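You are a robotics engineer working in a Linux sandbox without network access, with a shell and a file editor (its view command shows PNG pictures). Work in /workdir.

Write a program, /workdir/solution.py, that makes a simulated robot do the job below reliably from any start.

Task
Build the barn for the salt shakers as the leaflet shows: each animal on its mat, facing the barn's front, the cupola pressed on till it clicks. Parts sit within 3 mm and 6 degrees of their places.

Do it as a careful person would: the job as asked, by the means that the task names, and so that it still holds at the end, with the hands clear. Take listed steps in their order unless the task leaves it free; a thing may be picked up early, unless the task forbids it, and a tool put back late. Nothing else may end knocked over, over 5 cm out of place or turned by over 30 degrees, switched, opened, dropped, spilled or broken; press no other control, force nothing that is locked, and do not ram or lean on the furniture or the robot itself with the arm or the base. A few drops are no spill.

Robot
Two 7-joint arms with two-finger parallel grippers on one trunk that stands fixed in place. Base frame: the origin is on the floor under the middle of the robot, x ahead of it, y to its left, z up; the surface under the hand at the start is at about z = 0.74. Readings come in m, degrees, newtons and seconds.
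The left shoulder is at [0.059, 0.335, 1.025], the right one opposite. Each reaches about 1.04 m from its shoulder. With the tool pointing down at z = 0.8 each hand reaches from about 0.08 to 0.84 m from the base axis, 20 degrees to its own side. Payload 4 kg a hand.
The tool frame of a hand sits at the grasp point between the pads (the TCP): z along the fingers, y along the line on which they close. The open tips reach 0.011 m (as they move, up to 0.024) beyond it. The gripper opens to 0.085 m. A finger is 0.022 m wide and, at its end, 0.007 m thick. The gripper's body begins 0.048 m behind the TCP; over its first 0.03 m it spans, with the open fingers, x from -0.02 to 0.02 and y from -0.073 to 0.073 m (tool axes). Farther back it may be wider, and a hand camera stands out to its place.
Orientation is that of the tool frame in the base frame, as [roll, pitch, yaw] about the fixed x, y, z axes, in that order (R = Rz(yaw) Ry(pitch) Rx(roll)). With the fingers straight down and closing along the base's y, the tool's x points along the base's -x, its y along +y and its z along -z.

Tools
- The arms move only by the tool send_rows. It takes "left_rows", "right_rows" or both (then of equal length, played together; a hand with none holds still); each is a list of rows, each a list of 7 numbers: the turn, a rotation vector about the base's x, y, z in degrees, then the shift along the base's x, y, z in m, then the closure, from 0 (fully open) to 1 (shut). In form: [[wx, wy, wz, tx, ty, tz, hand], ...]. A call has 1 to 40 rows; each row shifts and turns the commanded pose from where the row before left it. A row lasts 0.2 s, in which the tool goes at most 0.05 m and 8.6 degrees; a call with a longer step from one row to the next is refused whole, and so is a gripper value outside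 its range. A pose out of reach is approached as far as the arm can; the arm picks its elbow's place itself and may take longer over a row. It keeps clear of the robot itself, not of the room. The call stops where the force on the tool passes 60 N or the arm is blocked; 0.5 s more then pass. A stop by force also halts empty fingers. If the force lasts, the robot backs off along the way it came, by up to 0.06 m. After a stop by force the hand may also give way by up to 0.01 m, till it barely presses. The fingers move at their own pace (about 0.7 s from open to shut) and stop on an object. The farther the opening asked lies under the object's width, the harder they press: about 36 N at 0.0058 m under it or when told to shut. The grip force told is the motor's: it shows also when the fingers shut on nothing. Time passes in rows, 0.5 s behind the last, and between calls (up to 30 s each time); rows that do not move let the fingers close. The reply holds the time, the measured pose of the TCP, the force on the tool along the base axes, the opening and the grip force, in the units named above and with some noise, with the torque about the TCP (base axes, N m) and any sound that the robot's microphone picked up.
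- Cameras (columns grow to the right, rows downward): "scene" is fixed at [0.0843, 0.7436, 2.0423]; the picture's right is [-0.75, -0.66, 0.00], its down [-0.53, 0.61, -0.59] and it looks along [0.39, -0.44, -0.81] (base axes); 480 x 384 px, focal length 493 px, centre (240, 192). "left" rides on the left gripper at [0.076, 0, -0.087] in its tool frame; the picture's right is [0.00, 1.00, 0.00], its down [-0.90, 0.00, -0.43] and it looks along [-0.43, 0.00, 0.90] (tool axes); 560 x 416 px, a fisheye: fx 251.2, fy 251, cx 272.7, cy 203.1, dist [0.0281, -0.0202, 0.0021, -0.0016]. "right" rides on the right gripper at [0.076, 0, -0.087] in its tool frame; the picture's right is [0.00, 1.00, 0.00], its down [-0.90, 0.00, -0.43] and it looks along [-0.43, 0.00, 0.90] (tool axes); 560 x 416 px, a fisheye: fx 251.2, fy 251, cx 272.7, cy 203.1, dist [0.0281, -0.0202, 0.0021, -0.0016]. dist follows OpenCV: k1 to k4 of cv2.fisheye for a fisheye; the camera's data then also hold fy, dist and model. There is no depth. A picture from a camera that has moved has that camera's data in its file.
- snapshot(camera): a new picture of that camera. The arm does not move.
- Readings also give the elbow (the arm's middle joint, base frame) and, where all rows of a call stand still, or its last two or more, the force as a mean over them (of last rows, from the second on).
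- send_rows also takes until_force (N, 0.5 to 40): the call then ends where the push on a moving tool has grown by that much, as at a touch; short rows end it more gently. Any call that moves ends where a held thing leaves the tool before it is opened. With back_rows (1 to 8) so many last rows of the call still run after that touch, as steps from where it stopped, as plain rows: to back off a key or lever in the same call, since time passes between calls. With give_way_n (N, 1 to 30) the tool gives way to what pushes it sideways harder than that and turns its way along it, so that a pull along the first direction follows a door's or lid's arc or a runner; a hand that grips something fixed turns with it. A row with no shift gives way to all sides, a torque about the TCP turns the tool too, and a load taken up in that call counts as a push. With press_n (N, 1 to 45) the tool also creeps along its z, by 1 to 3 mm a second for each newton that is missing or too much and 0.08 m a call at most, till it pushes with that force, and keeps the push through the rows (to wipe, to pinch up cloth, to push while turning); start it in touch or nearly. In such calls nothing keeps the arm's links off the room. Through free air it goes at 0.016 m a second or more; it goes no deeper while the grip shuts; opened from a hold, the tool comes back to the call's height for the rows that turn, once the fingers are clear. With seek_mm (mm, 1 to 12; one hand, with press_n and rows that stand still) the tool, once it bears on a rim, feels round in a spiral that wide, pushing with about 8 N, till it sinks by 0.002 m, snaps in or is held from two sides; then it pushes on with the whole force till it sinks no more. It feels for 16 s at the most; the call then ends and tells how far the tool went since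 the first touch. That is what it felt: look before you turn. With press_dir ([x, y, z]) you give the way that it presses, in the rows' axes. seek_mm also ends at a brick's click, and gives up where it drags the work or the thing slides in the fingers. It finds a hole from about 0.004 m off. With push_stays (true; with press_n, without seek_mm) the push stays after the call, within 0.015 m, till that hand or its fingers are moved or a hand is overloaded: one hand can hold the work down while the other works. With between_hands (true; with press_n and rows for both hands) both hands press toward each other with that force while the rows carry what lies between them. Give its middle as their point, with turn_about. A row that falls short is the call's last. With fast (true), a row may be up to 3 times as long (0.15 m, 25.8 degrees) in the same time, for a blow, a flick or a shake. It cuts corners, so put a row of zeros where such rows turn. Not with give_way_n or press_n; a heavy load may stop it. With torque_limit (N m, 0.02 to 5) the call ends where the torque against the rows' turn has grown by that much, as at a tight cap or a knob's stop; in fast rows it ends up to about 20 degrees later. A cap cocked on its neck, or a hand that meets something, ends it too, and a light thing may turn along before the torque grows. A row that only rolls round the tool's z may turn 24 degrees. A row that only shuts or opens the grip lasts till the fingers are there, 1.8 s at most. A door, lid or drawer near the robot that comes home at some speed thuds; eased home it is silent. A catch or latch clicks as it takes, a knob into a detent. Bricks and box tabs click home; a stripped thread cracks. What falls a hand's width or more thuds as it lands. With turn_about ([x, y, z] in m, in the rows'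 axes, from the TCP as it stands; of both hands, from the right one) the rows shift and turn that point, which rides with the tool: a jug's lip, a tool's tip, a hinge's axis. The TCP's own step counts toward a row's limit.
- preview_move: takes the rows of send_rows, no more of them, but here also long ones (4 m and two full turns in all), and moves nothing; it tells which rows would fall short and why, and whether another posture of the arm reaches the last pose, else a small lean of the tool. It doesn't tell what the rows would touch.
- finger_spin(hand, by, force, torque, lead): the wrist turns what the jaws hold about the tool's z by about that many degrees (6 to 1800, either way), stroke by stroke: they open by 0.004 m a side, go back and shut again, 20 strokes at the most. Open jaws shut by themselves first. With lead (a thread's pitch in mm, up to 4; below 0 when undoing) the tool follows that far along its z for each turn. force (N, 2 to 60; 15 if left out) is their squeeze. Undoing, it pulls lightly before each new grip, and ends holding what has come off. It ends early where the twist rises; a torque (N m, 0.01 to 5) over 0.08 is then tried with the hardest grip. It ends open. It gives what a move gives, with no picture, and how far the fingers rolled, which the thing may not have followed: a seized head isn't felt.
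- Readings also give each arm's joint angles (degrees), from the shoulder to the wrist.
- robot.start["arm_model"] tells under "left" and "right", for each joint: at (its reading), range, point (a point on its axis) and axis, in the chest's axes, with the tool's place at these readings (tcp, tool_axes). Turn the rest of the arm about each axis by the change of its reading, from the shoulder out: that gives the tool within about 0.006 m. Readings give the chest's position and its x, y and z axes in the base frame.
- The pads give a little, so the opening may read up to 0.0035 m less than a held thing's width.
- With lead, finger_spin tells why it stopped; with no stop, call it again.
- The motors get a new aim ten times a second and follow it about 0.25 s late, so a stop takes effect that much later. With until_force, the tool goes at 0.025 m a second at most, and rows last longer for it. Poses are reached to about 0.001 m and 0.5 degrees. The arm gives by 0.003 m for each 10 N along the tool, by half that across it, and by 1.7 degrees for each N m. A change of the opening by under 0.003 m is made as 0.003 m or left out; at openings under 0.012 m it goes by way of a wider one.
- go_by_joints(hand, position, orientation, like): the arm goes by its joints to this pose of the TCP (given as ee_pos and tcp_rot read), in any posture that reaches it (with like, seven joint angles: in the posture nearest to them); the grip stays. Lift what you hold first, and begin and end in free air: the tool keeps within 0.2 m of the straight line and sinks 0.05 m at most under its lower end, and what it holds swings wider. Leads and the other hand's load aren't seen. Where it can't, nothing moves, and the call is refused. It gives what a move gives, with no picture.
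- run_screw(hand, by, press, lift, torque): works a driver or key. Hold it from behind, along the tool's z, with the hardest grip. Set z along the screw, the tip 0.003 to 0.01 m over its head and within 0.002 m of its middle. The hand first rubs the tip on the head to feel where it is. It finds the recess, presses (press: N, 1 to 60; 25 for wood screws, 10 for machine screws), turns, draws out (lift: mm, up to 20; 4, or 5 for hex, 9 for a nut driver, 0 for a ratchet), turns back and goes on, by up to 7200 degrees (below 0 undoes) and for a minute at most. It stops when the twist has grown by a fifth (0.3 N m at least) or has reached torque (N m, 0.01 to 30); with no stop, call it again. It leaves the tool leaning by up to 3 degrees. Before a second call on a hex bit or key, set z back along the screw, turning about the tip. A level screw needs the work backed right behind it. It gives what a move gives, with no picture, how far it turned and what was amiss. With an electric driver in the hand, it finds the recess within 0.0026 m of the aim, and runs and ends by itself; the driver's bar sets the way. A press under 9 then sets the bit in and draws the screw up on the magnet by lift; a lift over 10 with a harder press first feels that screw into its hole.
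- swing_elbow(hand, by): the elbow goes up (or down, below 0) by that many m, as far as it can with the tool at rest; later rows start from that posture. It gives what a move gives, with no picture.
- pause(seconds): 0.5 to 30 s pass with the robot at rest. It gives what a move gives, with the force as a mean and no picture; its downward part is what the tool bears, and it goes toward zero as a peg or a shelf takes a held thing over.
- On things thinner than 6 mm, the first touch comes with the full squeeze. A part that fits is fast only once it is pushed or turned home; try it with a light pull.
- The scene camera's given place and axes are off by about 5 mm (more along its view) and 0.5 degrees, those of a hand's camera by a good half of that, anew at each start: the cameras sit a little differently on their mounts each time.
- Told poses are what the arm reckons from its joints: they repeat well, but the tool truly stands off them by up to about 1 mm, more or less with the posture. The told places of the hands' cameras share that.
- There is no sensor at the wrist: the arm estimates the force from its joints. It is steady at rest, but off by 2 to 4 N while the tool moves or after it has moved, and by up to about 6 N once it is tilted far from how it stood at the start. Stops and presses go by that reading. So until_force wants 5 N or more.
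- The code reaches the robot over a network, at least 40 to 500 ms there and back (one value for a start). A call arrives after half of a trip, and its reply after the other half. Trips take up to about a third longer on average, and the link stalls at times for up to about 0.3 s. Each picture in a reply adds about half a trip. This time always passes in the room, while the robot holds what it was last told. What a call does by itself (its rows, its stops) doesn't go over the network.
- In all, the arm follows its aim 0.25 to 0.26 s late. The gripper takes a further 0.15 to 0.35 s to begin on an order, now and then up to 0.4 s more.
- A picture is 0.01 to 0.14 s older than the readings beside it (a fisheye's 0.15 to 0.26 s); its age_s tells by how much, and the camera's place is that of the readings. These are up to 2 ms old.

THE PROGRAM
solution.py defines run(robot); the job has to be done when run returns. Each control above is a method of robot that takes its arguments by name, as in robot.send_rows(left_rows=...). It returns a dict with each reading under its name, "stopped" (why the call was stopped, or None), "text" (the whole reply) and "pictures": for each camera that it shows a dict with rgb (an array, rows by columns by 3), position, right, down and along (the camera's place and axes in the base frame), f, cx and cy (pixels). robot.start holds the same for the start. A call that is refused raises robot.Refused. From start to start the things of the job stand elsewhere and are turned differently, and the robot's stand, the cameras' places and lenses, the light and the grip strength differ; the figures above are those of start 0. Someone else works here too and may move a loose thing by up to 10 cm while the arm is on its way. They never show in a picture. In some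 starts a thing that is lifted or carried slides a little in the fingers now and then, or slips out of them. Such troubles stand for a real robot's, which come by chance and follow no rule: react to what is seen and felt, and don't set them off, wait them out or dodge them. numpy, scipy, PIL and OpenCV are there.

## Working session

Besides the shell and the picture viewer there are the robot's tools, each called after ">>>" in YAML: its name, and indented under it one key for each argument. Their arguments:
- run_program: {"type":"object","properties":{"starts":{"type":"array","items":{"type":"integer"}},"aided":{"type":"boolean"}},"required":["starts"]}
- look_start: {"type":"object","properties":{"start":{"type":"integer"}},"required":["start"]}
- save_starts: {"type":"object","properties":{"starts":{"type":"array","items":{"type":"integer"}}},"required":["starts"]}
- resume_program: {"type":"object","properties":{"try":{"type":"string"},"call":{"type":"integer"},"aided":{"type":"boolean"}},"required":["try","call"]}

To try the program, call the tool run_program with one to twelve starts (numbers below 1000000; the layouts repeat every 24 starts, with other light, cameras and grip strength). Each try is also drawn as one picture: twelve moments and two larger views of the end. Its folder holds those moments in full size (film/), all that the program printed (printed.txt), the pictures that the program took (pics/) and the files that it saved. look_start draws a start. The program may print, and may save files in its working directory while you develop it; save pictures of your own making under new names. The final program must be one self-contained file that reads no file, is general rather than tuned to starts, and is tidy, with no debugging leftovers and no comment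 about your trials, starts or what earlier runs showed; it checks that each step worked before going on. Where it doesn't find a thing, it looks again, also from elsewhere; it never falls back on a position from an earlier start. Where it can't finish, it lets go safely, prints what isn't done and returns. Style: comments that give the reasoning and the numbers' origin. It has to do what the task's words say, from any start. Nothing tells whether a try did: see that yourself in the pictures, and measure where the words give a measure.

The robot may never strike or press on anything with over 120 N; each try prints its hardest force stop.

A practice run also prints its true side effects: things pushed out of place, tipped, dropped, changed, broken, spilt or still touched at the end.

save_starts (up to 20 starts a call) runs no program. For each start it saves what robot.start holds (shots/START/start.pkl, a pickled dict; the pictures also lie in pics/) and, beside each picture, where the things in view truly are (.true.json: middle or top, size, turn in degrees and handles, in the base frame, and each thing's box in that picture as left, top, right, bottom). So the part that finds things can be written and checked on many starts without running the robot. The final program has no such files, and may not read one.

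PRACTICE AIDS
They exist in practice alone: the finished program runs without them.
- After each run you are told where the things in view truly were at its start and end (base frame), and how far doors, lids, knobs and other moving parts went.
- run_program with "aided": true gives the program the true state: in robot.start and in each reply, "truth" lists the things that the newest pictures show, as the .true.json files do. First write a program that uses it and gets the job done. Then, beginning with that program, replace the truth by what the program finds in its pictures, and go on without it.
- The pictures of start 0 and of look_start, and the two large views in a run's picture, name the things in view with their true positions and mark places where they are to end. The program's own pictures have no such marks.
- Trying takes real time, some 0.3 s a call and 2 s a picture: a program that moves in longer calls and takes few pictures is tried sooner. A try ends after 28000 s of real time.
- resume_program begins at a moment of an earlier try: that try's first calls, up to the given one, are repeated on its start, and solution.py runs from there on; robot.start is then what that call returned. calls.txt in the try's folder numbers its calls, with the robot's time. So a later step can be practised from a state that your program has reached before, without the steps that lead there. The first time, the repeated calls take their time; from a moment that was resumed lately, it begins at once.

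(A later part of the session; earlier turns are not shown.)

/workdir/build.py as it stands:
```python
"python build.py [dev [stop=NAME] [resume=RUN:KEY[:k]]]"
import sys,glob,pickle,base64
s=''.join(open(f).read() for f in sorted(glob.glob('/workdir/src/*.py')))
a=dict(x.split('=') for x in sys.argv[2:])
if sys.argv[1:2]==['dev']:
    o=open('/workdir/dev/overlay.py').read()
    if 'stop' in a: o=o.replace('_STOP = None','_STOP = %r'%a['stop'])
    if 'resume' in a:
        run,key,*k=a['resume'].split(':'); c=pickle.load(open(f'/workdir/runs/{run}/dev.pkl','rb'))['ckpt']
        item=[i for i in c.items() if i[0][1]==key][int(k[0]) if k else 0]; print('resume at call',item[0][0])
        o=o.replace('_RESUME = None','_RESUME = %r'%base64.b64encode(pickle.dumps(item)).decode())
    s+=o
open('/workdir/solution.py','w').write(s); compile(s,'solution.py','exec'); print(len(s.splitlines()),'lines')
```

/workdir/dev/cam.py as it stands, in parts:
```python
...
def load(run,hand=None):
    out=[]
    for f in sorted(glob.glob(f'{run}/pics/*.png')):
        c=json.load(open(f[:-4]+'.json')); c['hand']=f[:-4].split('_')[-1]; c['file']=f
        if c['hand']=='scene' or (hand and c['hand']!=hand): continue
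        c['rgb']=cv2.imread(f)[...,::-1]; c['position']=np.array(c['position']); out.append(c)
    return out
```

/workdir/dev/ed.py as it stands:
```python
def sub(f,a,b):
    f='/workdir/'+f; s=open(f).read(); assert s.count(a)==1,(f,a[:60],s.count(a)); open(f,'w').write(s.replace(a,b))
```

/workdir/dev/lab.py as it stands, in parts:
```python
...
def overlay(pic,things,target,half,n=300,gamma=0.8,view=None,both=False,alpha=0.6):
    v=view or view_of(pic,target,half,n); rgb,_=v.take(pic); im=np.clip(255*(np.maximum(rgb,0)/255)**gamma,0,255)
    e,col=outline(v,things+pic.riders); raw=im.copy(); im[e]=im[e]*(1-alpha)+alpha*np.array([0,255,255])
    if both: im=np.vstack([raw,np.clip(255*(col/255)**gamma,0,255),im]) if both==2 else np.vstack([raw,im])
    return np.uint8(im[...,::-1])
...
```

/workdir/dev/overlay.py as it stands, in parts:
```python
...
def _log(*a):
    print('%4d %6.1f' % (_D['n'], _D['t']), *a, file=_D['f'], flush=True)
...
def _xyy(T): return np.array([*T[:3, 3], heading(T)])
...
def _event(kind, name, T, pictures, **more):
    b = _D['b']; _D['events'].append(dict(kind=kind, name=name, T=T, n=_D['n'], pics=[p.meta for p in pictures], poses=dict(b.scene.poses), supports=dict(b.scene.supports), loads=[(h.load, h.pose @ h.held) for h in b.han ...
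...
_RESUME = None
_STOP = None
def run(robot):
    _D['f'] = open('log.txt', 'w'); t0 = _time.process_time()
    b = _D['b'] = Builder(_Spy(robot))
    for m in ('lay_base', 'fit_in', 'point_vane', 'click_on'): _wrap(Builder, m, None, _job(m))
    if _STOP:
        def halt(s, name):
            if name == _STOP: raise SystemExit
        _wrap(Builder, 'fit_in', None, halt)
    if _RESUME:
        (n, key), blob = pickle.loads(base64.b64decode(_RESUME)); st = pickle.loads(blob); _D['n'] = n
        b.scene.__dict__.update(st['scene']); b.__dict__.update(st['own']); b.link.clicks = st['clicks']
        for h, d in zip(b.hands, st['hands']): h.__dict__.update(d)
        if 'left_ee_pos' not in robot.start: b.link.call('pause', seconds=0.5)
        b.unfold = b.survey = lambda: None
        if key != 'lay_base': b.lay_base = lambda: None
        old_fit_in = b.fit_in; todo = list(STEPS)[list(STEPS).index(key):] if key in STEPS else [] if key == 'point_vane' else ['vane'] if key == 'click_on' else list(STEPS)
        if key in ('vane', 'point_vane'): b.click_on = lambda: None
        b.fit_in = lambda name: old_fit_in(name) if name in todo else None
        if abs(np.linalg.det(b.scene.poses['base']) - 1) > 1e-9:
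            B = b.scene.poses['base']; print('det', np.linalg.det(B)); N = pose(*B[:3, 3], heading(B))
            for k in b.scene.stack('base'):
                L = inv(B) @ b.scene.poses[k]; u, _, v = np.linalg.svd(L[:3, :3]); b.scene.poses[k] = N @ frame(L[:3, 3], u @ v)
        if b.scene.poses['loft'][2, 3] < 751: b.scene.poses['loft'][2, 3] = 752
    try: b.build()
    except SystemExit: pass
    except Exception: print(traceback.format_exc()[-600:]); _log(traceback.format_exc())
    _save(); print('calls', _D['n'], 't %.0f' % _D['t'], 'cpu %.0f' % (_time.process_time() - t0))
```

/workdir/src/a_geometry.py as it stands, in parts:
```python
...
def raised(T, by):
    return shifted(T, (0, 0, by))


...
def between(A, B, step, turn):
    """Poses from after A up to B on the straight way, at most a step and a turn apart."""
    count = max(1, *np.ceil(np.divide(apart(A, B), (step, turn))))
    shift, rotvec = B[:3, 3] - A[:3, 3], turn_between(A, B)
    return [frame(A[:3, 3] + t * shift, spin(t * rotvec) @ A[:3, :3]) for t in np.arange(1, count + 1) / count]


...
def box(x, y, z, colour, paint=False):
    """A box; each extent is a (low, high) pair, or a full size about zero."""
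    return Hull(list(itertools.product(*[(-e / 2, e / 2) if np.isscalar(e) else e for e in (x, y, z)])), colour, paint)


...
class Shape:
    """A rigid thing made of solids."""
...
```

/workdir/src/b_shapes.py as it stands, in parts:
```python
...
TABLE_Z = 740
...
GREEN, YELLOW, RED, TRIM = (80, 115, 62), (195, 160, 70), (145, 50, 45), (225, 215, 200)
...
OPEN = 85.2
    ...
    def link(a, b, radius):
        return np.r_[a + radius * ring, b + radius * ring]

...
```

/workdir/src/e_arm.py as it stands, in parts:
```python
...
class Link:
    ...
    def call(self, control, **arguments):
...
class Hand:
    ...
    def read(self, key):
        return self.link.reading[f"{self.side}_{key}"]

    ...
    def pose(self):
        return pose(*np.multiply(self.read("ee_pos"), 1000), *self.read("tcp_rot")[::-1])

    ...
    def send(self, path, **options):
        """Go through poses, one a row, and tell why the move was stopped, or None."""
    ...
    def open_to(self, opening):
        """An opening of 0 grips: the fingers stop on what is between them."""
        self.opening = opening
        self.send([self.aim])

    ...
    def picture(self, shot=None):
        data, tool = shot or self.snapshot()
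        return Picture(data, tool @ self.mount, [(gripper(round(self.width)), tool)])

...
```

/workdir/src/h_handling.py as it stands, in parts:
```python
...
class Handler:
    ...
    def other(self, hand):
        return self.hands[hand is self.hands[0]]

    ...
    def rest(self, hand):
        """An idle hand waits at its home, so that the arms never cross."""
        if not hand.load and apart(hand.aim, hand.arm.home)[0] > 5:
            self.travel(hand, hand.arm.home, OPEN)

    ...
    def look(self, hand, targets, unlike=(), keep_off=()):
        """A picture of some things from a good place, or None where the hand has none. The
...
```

```bash
cd /workdir; tail -22 runs/010_start6/log.txt | cut -c1-260; ls runs/010_start6 runs/010_start6/film; cat runs/010_start6/printed.txt | tail; cat shots/15/pics/*left*.true.json 2>/dev/null | head -c 1500; ls shots/15 shots/15/pics
```

```text
    try: r = old(self, *a, **k)
             ~~~^^^^^^^^^^^^^^^
  File "solution.py", line 1350, in travel
    hand.follow(path or [hand.aim])
    ~~~~~~~~~~~^^^^^^^^^^^^^^^^^^^^
  File "solution.py", line 1004, in follow
    raise Setback(f"the {self.side} hand was stopped: {stopped}")
<run_path>.Setback: the left hand was stopped: stopped in row 4 (left hand): the held thing left the tool; the commanded pose is now the measured one

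During handling of the above exception, another exception occurred:

Traceback (most recent call last):
  File "solution.py", line 1883, in run
    try: b.build()
         ~~~~~~~^^
  File "solution.py", line 1785, in build
    self.recover()
    ~~~~~~~~~~~~^^
  File "solution.py", line 1773, in recover
    raise RuntimeError("holding")
RuntimeError: holding

runs/010_start6:
calls.txt
dev.pkl
film
film.png
log.txt
pics
printed.txt
solution.py

runs/010_start6/film:
00_0s.png
01_15s.png
02_29s.png
03_45s.png
04_88s.png
05_100s.png
06_118s.png
07_134s.png
08_152s.png
09_187s.png
10_209s.png
11_228s.png
    try: b.build()
         ~~~~~~~^^
  File "solution.py", line 1785, in build
    self.recover()
    ~~~~~~~~~~~~^^
  File "solution.py", line 1773, in recover
    raise RuntimeError("holding")
RuntimeError: holding

calls 75 t 228 cpu 64
{"time_s": 0.0, "things": [{"name": "barn base", "centre": [0.56, -0.045, 0.75], "size": [0.296, 0.132, 0.02], "yaw": -84.0, "tilt": 0, "foot_top_z": [0.74, 0.76], "box": [51, 125, 221, 232]}, {"name": "back wall", "centre": [0.662, 0.27, 0.796], "size": [0.257, 0.008, 0.099], "yaw": -96.0, "tilt": 0, "foot_top_z": [0.746, 0.845], "box": [233, 232, 419, 293]}, {"name": "end wall", "centre": [0.568, 0.335, 0.8], "size": [0.072, 0.008, 0.109], "yaw": -96.0, "tilt": 0, "foot_top_z": [0.746, 0.855], "box": [348, 186, 421, 227]}, {"name": "end wall", "centre": [0.557, 0.225, 0.8], "size": [0.072, 0.008, 0.109], "yaw": -96.0, "tilt": 0, "foot_top_z": [0.746, 0.855], "box": [271, 176, 339, 219]}, {"name": "stall divider", "centre": [0.519, 0.34, 0.776], "size": [0.072, 0.008, 0.06], "yaw": -96.0, "tilt": 0, "foot_top_z": [0.746, 0.806], "box": [355, 151, 418, 175]}, {"name": "stall divider", "centre": [0.507, 0.231, 0.776], "size": [0.072, 0.008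, 0.06], "yaw": -96.0, "tilt": 0, "foot_top_z": [0.746, 0.806], "box": [277, 141, 339, 163]}, {"name": "stall gate", "centre": [0.473, 0.388, 0.765], "size": [0.068, 0.006, 0.038], "yaw": -96.0, "tilt": 0, "foot_top_z": [0.746, 0.784], "box": [392, 122, 442, 141]}, {"name": "stall gate", "centre": [0.463, 0.291, 0.765], "size": [0.068, 0.006, 0.038], "yaw": -96.0, "tilt": 0, "foot_top_z": [0.746, 0.784], "box": [324, 109, 382, 125]}, {"name": "stall gate", "centre": [0.453, 0.193, 0.765], "size": [0.068, 0.006, 0.038], "yaw": -96.0, "tilt": 0shots/15:
pics
start.pkl

shots/15/pics:
000_left.json
000_left.png
000_left.true.json
000_right.json
000_right.png
000_right.true.json
000_scene.json
000_scene.png
000_scene.true.json
```

```bash
cd /workdir; grep -n -A16 "===== vane" runs/016*/log.txt | cut -c1-230; grep -B12 -A3 "left the tool" runs/010_start6/log.txt | head -30 | cut -c1-230; python - <<'E'
import json,glob
for f in glob.glob('shots/15/pics/*.true.json'):
    for t in json.load(open(f))['things']:
        if any(k in t['name'] for k in ('vane','cupola','rack')): print(f[-22:],t)
E
```

```text
174: 408 1060.9 ===== vane
175- 409 1066.6    . r 24  [ 723.9 -187.2  826.7] F [ 5.1 -0.6  0.2] w59.2 q [-11  70 -26  42 -12  75 -79] 
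176- 410 1066.6 refit vane True p0.87 moved [ 0.3 -0.1 -0.6  0.1] at [ 717.3 -120.6  745.6    5.9]
177- 410 1066.6 GRIP vane right tip [ 0.   1.1 13.9] w 52.2 lean 36 open 59 margin 8.0
178- 411 1068.3    . r 4  [ 723.5 -186.7  826.2] F [ 3.1 -0.5  1.5] w59.2 q [-11  70 -26  43 -12  74 -79] 
179- 412 1071.9    . r 15 {'until_force': 7} [ 719.7 -145.4  768.8] F [ 2.1 -1.2  0.5] w59.2 q [ -8  73 -26  46 -12  66 -79] 
180- 413 1074.2    . r 8 {'until_force': 7} [ 719.9 -145.3  762. ] F [ 4.5 -0.6  2.2] w59.5 q [ -8  74 -25  46 -12  66 -79] stopped in row 8 (right hand): the force on the tool changed by as much as was asked; the commanded pose n
181- 414 1075.0    . r 1  [ 719.8 -145.5  762.7] F [ 5.8 -1.3  1.8] w59.2 q [ -8  74 -25  46 -12  66 -79] 
182- 415 1076.7    . r 1  [ 719.8 -145.3  763.8] F [ 5.2 -1.3  1.8] w52.0 q [ -8  74 -25  46 -12  66 -78] 
183- 416 1078.2    . r 4  [ 719.8 -145.4  779.3] F [4.2 0.1 1.6] w52.0 q [ -8  72 -25  46 -13  67 -79] 
184- 417 1084.6    . r 40  [ 692.3 -130.6 1105.3] F [ 3.8 -0.4  2.4] w39.2 q [ -8  51 -31  34 -14  90 -69] heard: thud | stopped in row 29 (right hand): the held thing left the tool; the commanded pose is now the measured one
185- 417 1084.6 !! travel the right hand was stopped: stopped in row 29 (right hand): the held thing left the tool; the commanded pose is now the measured one
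186- 417 1084.6 !! place the right hand was stopped: stopped in row 29 (right hand): the held thing left the tool; the commanded pose is now the measured one
187- 417 1084.6 !! fit_in the right hand was stopped: stopped in row 29 (right hand): the held thing left the tool; the commanded pose is now the measured one
188- 417 1084.6 Traceback (most recent call last):
189-  File "solution.py", line 1826, in build
190-    job()
  66  203.3    . l 17  [ 369.6  489.7 1109.8] F [-0.5  0.1 -0.1] w85.3 q [-71   9 -50  88   7  86  50] left joints allow a turn about the tool's z of: [180.0, -230.0]
  66  203.3 measure base views [65, 64] p0.90 shift [-0.3  0.1 -1.   0.2  0.2  0.2] rel 
  66  203.3 ===== back wall
  67  209.4    . r 21  [ 369.7 -489.5 1111.5] F [ 0.3  2.5 -0.6] w85.3 q [-85  17 -76  88  17  89  38] right joints allow a turn about the tool's z of: [230.0, -180.0]
  68  211.1    . r 4  [ 370.1 -490.2 1110.2] F [ 1.4  2.4 -0.8] w85.3 q [-86  17 -77  88  16  88  39] right joints allow a turn about the tool's z of: [230.0, -180.0]
  69  216.2    . l 21  [747.7 307.9 916.1] F [-1.   1.4  0. ] w22.4 q [ -8  65 -17  24   1  93 -88] left joints allow a turn about the tool's z of: [270.0, -90.0]
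  70  216.2 refit rack True p0.83 moved [ 0.5  0.7  0.  -0. ] at [621.6 289.3 756.  -91.9]
  70  216.2 GRIP back wall left tip [ 2.1  0.  68.3] w 8 lean 15 open 22 margin 7.0
  71  218.8    . l 4  [748.  307.2 915.9] F [-1.6  1.1  0. ] w22.4 q [ -8  65 -17  24   1  93 -88] left joints allow a turn about the tool's z of: [270.0, -90.0]
  72  222.8    . l 15 {'until_force': 7} [747.8 289.8 848.7] F [-0.4  2.4  0.4] w22.4 q [ -8  66 -17  34   1  82 -88] left joints allow a turn about the tool's z of: [280.0, -90.0]
  73  224.3    . l 1  [747.7 289.9 849.1] F [-1.9  1.2  0.8] w8.2 q [ -7  67 -17  33   1  82 -88] left joints allow a turn about the tool's z of: [280.0, -90.0]
  74  226.0    . l 4  [748.4 289.  865.1] F [-1.6  2.2  0.3] w8.2 q [ -7  66 -17  32   0  84 -88] left joints allow a turn about the tool's z of: [270.0, -90.0]
  75  227.8    . l 24  [748.3 289.2 916.8] F [-0.7  2.5 -0.5] w0.0 q [ -6  65 -16  24   0  92 -89] left joints allow a turn about the tool's z of: [270.0, -90.0] | stopped in row 4 (left hand): the held thing left the tool; the co
  75  227.8 !! travel the left hand was stopped: stopped in row 4 (left hand): the held thing left the tool; the commanded pose is now the measured one
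  75  227.8 !! place the left hand was stopped: stopped in row 4 (left hand): the held thing left the tool; the commanded pose is now the measured one
  75  227.8 !! fit_in the left hand was stopped: stopped in row 4 (left hand): the held thing left the tool; the commanded pose is now the measured one
  75  227.8 !! fit_in the left hand was stopped: stopped in row 4 (left hand): the held thing left the tool; the commanded pose is now the measured one
  75  227.8 Traceback (most recent call last):
  File "solution.py", line 1781, in build
    job()
--
    tool = self.line_up(hand, goal, support)
  File "solution.py", line 1514, in line_up
    self.travel(hand, hover(name, goal(), self.scene.room()) @ inv(hand.held))
    ~~~~~~~~~~~^^^^^^^^^^^^^^^^^^^^^^^^^^^^^^^^^^^^^^^^^^^^^^^^^^^^^^^^^^^^^^^
  File "solution.py", line 1825, in new
    try: r = old(self, *a, **k)
             ~~~^^^^^^^^^^^^^^^
  File "solution.py", line 1350, in travel
    hand.follow(path or [hand.aim])
cs/000_scene.true.json {'name': 'weather vane', 'centre': [0.712, -0.127, 0.745], 'size': [0.052, 0.012, 0.041], 'yaw': -17.0, 'tilt': 100, 'foot_top_z': [0.735, 0.755]}
cs/000_right.true.json {'name': 'weather vane', 'centre': [0.712, -0.127, 0.745], 'size': [0.052, 0.012, 0.041], 'yaw': -17.0, 'tilt': 100, 'foot_top_z': [0.735, 0.755], 'box': [293, 260, 312, 277]}
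ics/000_left.true.json {'name': 'weather vane', 'centre': [0.712, -0.127, 0.745], 'size': [0.052, 0.012, 0.041], 'yaw': -17.0, 'tilt': 100, 'foot_top_z': [0.735, 0.755], 'box': [103, 241, 120, 264]}
```

View /workdir/runs/016_start15/film.png

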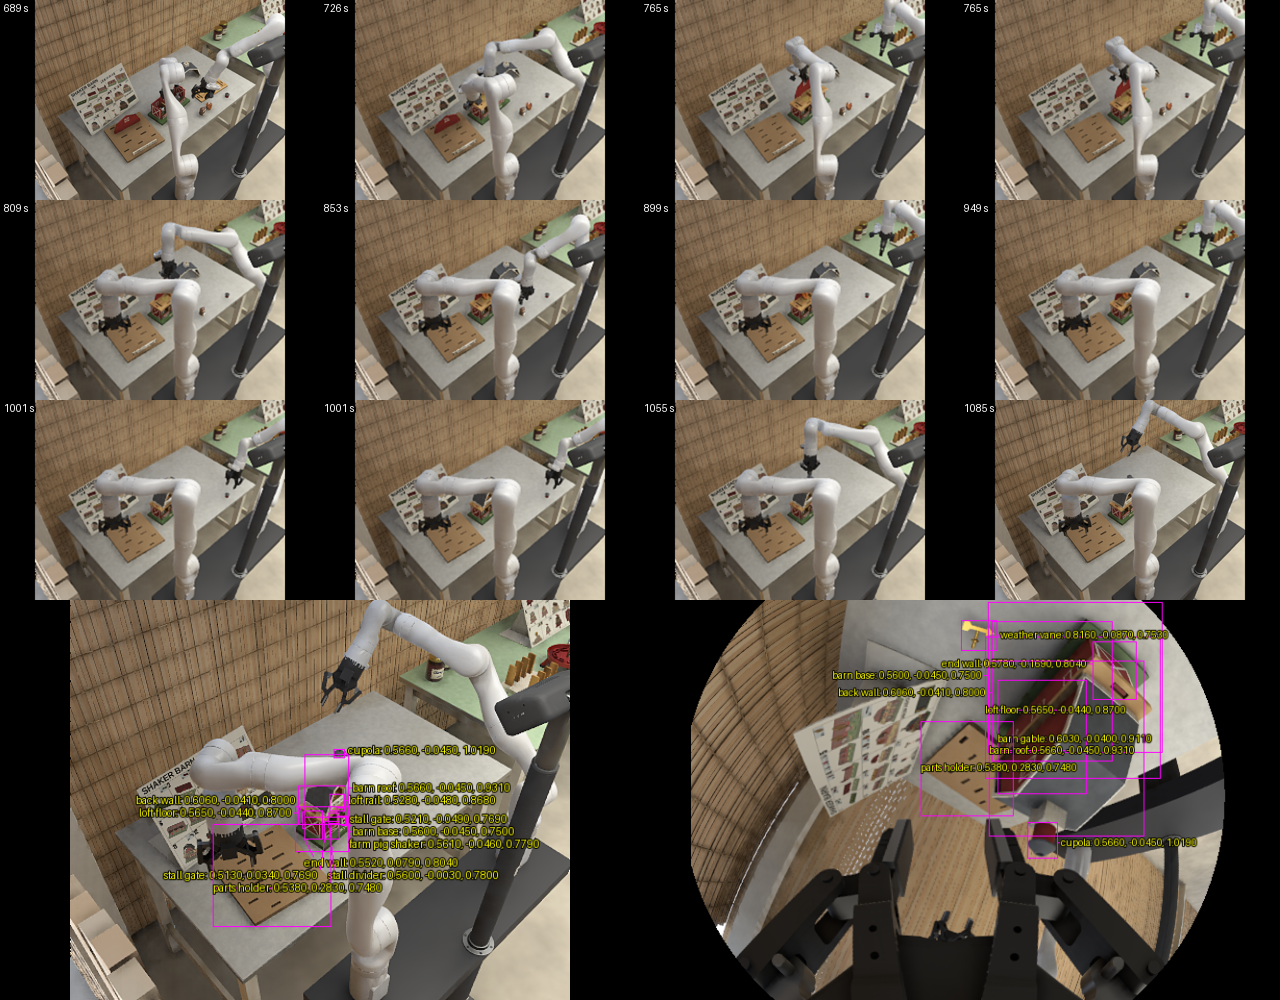

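```bash
cd /workdir; cat runs/011_start15/printed.txt | tail -3; awk '/===== cow/,/===== rabbit/' runs/011_start15/log.txt | cut -c1-140; awk '/===== left gate/,/===== loft/' runs/011_start15/log.txt | cut -c1-120
```

```text
RuntimeError: holding

calls 289 t 756 cpu 98
 100  284.7 ===== cow
 101  293.3    . l 36  [ 415.1 -125.7  869.9] F [ 2.6 -1.8  1. ] w44.0 q [ 58  60  29  46 -28  96 -98] 
 102  293.3 refit cow True p0.63 moved [-1.5  0.3  0.   1.6] at [ 374.2 -104.5  740.    62.1]
 102  293.3 refit owl True p0.71 moved [ 0.2 -0.7  0.  -1.5] at [ 371.6 -169.3  740.   -86.5]
 102  293.3 GRIP cow left tip [ -0.  -16.4  41.6] w 23.7 lean 18 open 44 margin 8.0
 103  295.1    . l 4  [ 414.8 -126.1  870.3] F [ 2.4 -1.4  0.3] w44.0 q [ 58  61  29  45 -28  97 -99] 
 104  298.7    . l 15 {'until_force': 7} [ 394.7 -115.8  802.6] F [ 2.1 -0.1  0.2] w44.0 q [ 61  62  29  57 -30  85 -96] 
 105  300.6    . l 1  [ 394.9 -115.9  802.9] F [2.6 0.  0.3] w20.8 q [ 61  62  29  57 -30  85 -96] 
 106  302.1    . l 4  [ 395.6 -116.4  819. ] F [ 1.  -0.3 -1.6] w20.8 q [ 61  61  30  56 -30  87 -96] 
 107  309.8    . l 35  [530.7  36.  919.3] F [-1.7  0.4 -0.7] w20.8 q [42 31  5 92 14 44 37] 
 108  311.2    . l 4  [531.9  36.  920. ] F [-2.4  0.4 -0.7] w20.8 q [43 31  5 92 14 45 37] 
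 109  315.5    . l 18 {'until_force': 7} [531.7  36.  838.3] F [-0.3  0.6  0.2] w20.8 q [44 38  8 97 15 32 34] 
 110  320.2    . r 17  [ 557.4 -194.6  901.2] F [ 3.2 -0.3 -0.5] w85.1 q [  5  54  18  64 -43  97  -8] 
 112  320.2 refit base True p0.87 moved [0.  0.  0.  0.1] at [559.6 -45.3 760.  -83.9]
 112  320.2 measure cow views [112, 111] p0.59 shift [ 0.2 -1.  -0.2  0.8  0.1 -0.9] rel [-0.1 -0.5 15.5  1.2  0.2 -1. ]
 113  323.3    . l 6  [533.5  35.8 837. ] F [-0.9  0.7  0.3] w20.8 q [43 39  7 96 14 34 34] 
 114  325.7    . l 9 {'until_force': 8} [533.6  35.7 823.1] F [-3.   3.3  2.9] w20.8 q [44 40  8 97 15 32 34] 
 114  325.7 lower above -0.3
 115  327.0    . l 1  [533.4  35.5 822. ] F [-3.   2.6  0. ] w30.4 q [44 40  8 97 15 31 34] 
 116  329.8    . l 11  [512.4  33.9 888. ] F [-0.9  0.2 -1.6] w30.4 q [45 33  7 96 14 40 34] 
 119  334.7    . r 17  [ 369.8 -489.9 1109.9] F [ 0.4 -0.2 -1.3] w85.1 q [-8  4 22 90 -2 85 60] 
 119  334.7 refit base True p0.88 moved [0.2 0.1 0.  0. ] at [559.7 -45.5 760.  -83.9]
 119  334.7 measure cow views [118, 117] p0.74 shift [ 0.5 -0.8  0.4 -0.3 -0.  -0.1] rel [ 0.6 -0.4  0.2  0.1  0.1 -0.4]
 119  334.7 ===== pig
 120  338.6    . l 13  [444.4  92.3 898.9] F [-0.4  1.3 -0.3] w44.0 q [31 28 -1 98  0 53 53] 
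 121  338.6 refit pig True p0.61 moved [ 0.1 -0.5  0.   0.9] at [444.5  89.4 740.    6. ]
 121  338.6 GRIP pig left tip [ 0.   2.  15.8] w 30 lean 0 open 44 margin 3.8
 122  340.3    . l 4  [444.4  92.3 899.1] F [-0.1  0.9 -0.1] w44.0 q [31 28  0 98  0 53 52] 
 123  345.9    . l 25 {'until_force': 7} [444.3  91.9 778.8] F [-2.4 -0.8  1.3] w44.0 q [ 31  40  -1 105   1  35  52] 
 124  347.8    . l 1  [444.4  91.8 779.1] F [-2.2 -0.7  1.6] w29.1 q [ 31  40  -1 105   1  35  52] 
 125  349.3    . l 4  [444.2  91.8 795.3] F [-1.7  1.5 -2.7] w29.1 q [ 31  38  -1 104   1  37  52] 
 126  355.2    . l 26  [566.9 -44.8 920.1] F [-1.8 -2.8 -0.7] w29.1 q [ 28  52 -22  52  17  79 129] 
 127  360.4    . l 23 {'until_force': 7} [566.3 -44.7 814.6] F [-1.7 -1.2 -0.4] w29.1 q [ 27  57 -21  60  19  65 127] 
 128  367.2    . r 27  [ 416.  -198.1  919. ] F [ 4.2 -0.5  0.9] w85.1 q [ -1  34  24 119 -62  78 -29] 
 130  367.2 refit base True p0.89 moved [-0.2  0.1  0.  -0.2] at [559.8 -45.3 760.  -84.1]
 130  367.2 measure pig views [130, 129] p0.70 shift [ 0.1 -0.6 -0.1  0.7  0.4  0.7] rel [ 0.4 -0.7 15.5  0.8  0.1  0.7]
 131  370.1    . l 5  [567.3 -44.3 812.7] F [-2.5 -0.3 -0.6] w29.1 q [ 27  58 -22  59  19  66 128] 
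 132  372.5    . l 9 {'until_force': 8} [567.8 -45.  799.3] F [-1.9  0.3  3.5] w29.1 q [ 27  59 -21  60  19  64 128] 
 132  372.5 lower above 0.1
 133  373.9    . l 1  [568.2 -44.5 797.8] F [-2.5 -0.5  1.9] w49.6 q [ 27  59 -21  60  20  64 128] 
 134  376.8    . l 11  [568.4 -43.6 867.8] F [ 1.3 -0.8  0.6] w49.6 q [ 28  54 -21  56  17  72 130] 
 137  383.7    . r 27  [ 370.2 -489.6 1109.7] F [-0.2 -0.2 -0.4] w85.1 q [-8  5 22 90 -2 86 60] 
 137  383.7 refit base True p0.89 moved [-0.  -0.2  0.  -0. ] at [559.5 -45.3 760.  -84.1]
 137  383.7 measure pig views [136, 135] p0.78 shift [-0.2  0.1  0.4  0.4  0.3 -0.5] rel [ 0.4  0.6  0.5  0.6  0.5 -0.6]
 137  383.7 ===== rabbit
 240  646.1 ===== left gate
 241  653.0    . l 27  [470.6 366.6 868.4] F [-0.3 -0.2  0.2] w25.9 q [-10  27  -7 108   4  44  98] 
 242  653.0 refit rack True p0.89 moved [ 0.2  0.1  0.  -0. ] at [537.5 283.1 756.  -96.2]
 242  653.0 GRIP left gate left tip [23.  0. 17.] w 6 lean 0 open 26 margin 8.0
 243  654.9    . l 4  [470.6 366.6 868.3] F [-0.5 -0.4  0.2] w25.9 q [-10  27  -7 108   4  44  98] 
 244  658.5    . l 15 {'until_force': 7} [471.  366.5 798. ] F [ 0.1 -0.3  0.7] w25.9 q [-10  35  -6 112   6  33  96] 
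 245  660.0    . l 1  [470.9 366.5 798. ] F [ 0.2 -0.4  0.8] w6.1 q [-10  35  -6 112   6  33  96] 
 246  661.4    . l 4  [471.1 366.6 814.2] F [-2.5 -0.5  0.1] w6.1 q [-10  33  -6 111   6  35  96] 
 247  666.9    . l 24  [506.7  11.1 939.5] F [ 0.4 -0.2  0. ] w6.1 q [31 37 -9 74  6 68 44] 
 248  672.7    . l 26 {'until_force': 7} [506.8  11.9 819. ] F [-1.7  0.6 -0.6] w6.1 q [32 45 -7 83  7 51 44] 
 249  678.3    . r 22  [ 384.5 -135.   919.4] F [ 0.3 -0.7  2.1] w84.8 q [ -8  13 -39 126   6  27 116] 
 251  678.3 refit base True p0.81 moved [ 0.1 -0.1  0.   0.1] at [559.2 -45.3 760.  -84.2]
 251  678.3 measure left gate views [251, 250] p0.81 shift [-0.1 -0.5 -0.7  1.1  0.5 -0.1] rel [-1.2 -6.5 16.7  1.6  0.3
 252  681.4    . l 6  [515.2  12.8 817.9] F [-0.6  0.9 -0.8] w6.1 q [30 46 -8 81  6 53 45] 
 253  683.8    . l 9 {'until_force': 8} [515.1  12.3 803. ] F [ 0.9  1.  -0.1] w6.1 q [30 48 -8 82  6 51 45] 
 253  683.8 lower above 0.1
 254  685.0    . l 1  [515.1  12.3 803. ] F [1. 1. 0.] w12.8 q [30 48 -8 82  6 51 45] 
 255  688.1    . l 12  [515.9  13.1 872.7] F [-1.3 -1.1  0.7] w12.8 q [30 42 -8 78  6 60 45] 
 258  693.9    . r 22  [ 369.7 -489.5 1109.6] F [-0.7  0.5 -1. ] w84.8 q [-39   5 -12  89   1  86  56] 
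 258  693.9 refit base True p0.84 moved [ 0.   0.1  0.  -0. ] at [559.3 -45.3 760.  -84.2]
 258  693.9 measure left gate views [257, 256] p0.86 shift [ 0.1 -0.1 -0.3 -0.5  0.1  0.1] rel [-0.4  0.3 -0.2 -0.1 -0.1
 258  693.9 ===== loft
```

```bash
cd /workdir; for r in runs/011_start* runs/016*; do echo $r $(tail -1 $r/printed.txt) $(stat -c '%y' $r/solution.py | cut -c12-19) $(stat -c '%y' $r/log.txt | cut -c12-19); done; grep "=====" runs/011_start0/log.txt; grep "=====" runs/016*/log.txt; nproc; free -m
```

```text
runs/011_start0 calls 342 t 962 cpu 102 19:19:05 19:47:57
runs/011_start15 calls 289 t 756 cpu 98 19:19:05 19:42:36
runs/011_start4 calls 371 t 1007 cpu 103 19:19:04 19:48:51
runs/011_start7 calls 304 t 781 cpu 96 19:19:03 19:43:09
runs/016_start15 calls 417 t 1085 cpu 19 21:00:36 21:11:01
  20   52.6 ===== lay_base
  55  179.1 ===== back wall
  78  243.3 ===== right end wall
  97  294.8 ===== left end wall
 117  347.1 ===== cow
 137  399.1 ===== pig
 158  453.3 ===== rabbit
 178  508.9 ===== rabbit
 205  581.6 ===== right divider
 225  642.0 ===== left divider
 243  694.9 ===== right gate
 263  754.0 ===== middle gate
 282  807.8 ===== left gate
 301  860.1 ===== loft
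 329  929.3 ===== loft
 258    0.0 ===== loft
 278  737.4 ===== gable
 297  785.5 ===== hen
 321  849.0 ===== owl
 339  893.9 ===== rail
 359  941.8 ===== roof
 380  995.4 ===== cupola
 402 1047.3 ===== click_on
 408 1060.9 ===== vane
2
               total        used        free      shared  buff/cache   available
Mem:            3984         279        3762          13         132        3704
Swap:              0           0           0
```

```bash
cd /workdir; cat dev/ed.py; python - <<'E'
exec(open('dev/ed.py').read())
sub('dev/overlay.py','''    if _STOP:
''','''    if _AFTERMATH:
        old_recover = b.recover
        def recover():
            for h in b.hands:
                if h.load:
                    name, T = h.load, h.pose @ h.held; _log('AFTERMATH', name, _xyy(T), 'w', h.width, h.link.reading['stopped'])
                    if 'left the tool' not in (h.link.reading['stopped'] or ''):
                        _event('aftermath', name, T, [b.picture(h)]); raise SystemExit
                    h.load = None; h.send(between(h.aim, raised(h.aim, 60), 15, 5)); h.open_to(OPEN); pics = [b.picture(h)]
                    spot = [(Shape(box(240, 240, (0, 130), RED)), pose(*T[:2, 3], TABLE_Z))]
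                    for g in (h, h, b.other(h), b.other(h)):
                        b.rest(b.other(g)); pics += filter(None, [b.look(g, spot, [p.camera[:3, 3] for p in pics])])
                    _event('aftermath', name, T, pics); b.link.call('pause', seconds=0.5); raise SystemExit
        b.recover = recover
    if _STOP:
''')
sub('dev/overlay.py','_STOP = None\n','_STOP = None\n_AFTERMATH = True\n')
E
python build.py dev stop=cow
```

```text
def sub(f,a,b):
    f='/workdir/'+f; s=open(f).read(); assert s.count(a)==1,(f,a[:60],s.count(a)); open(f,'w').write(s.replace(a,b))
1954 lines
```

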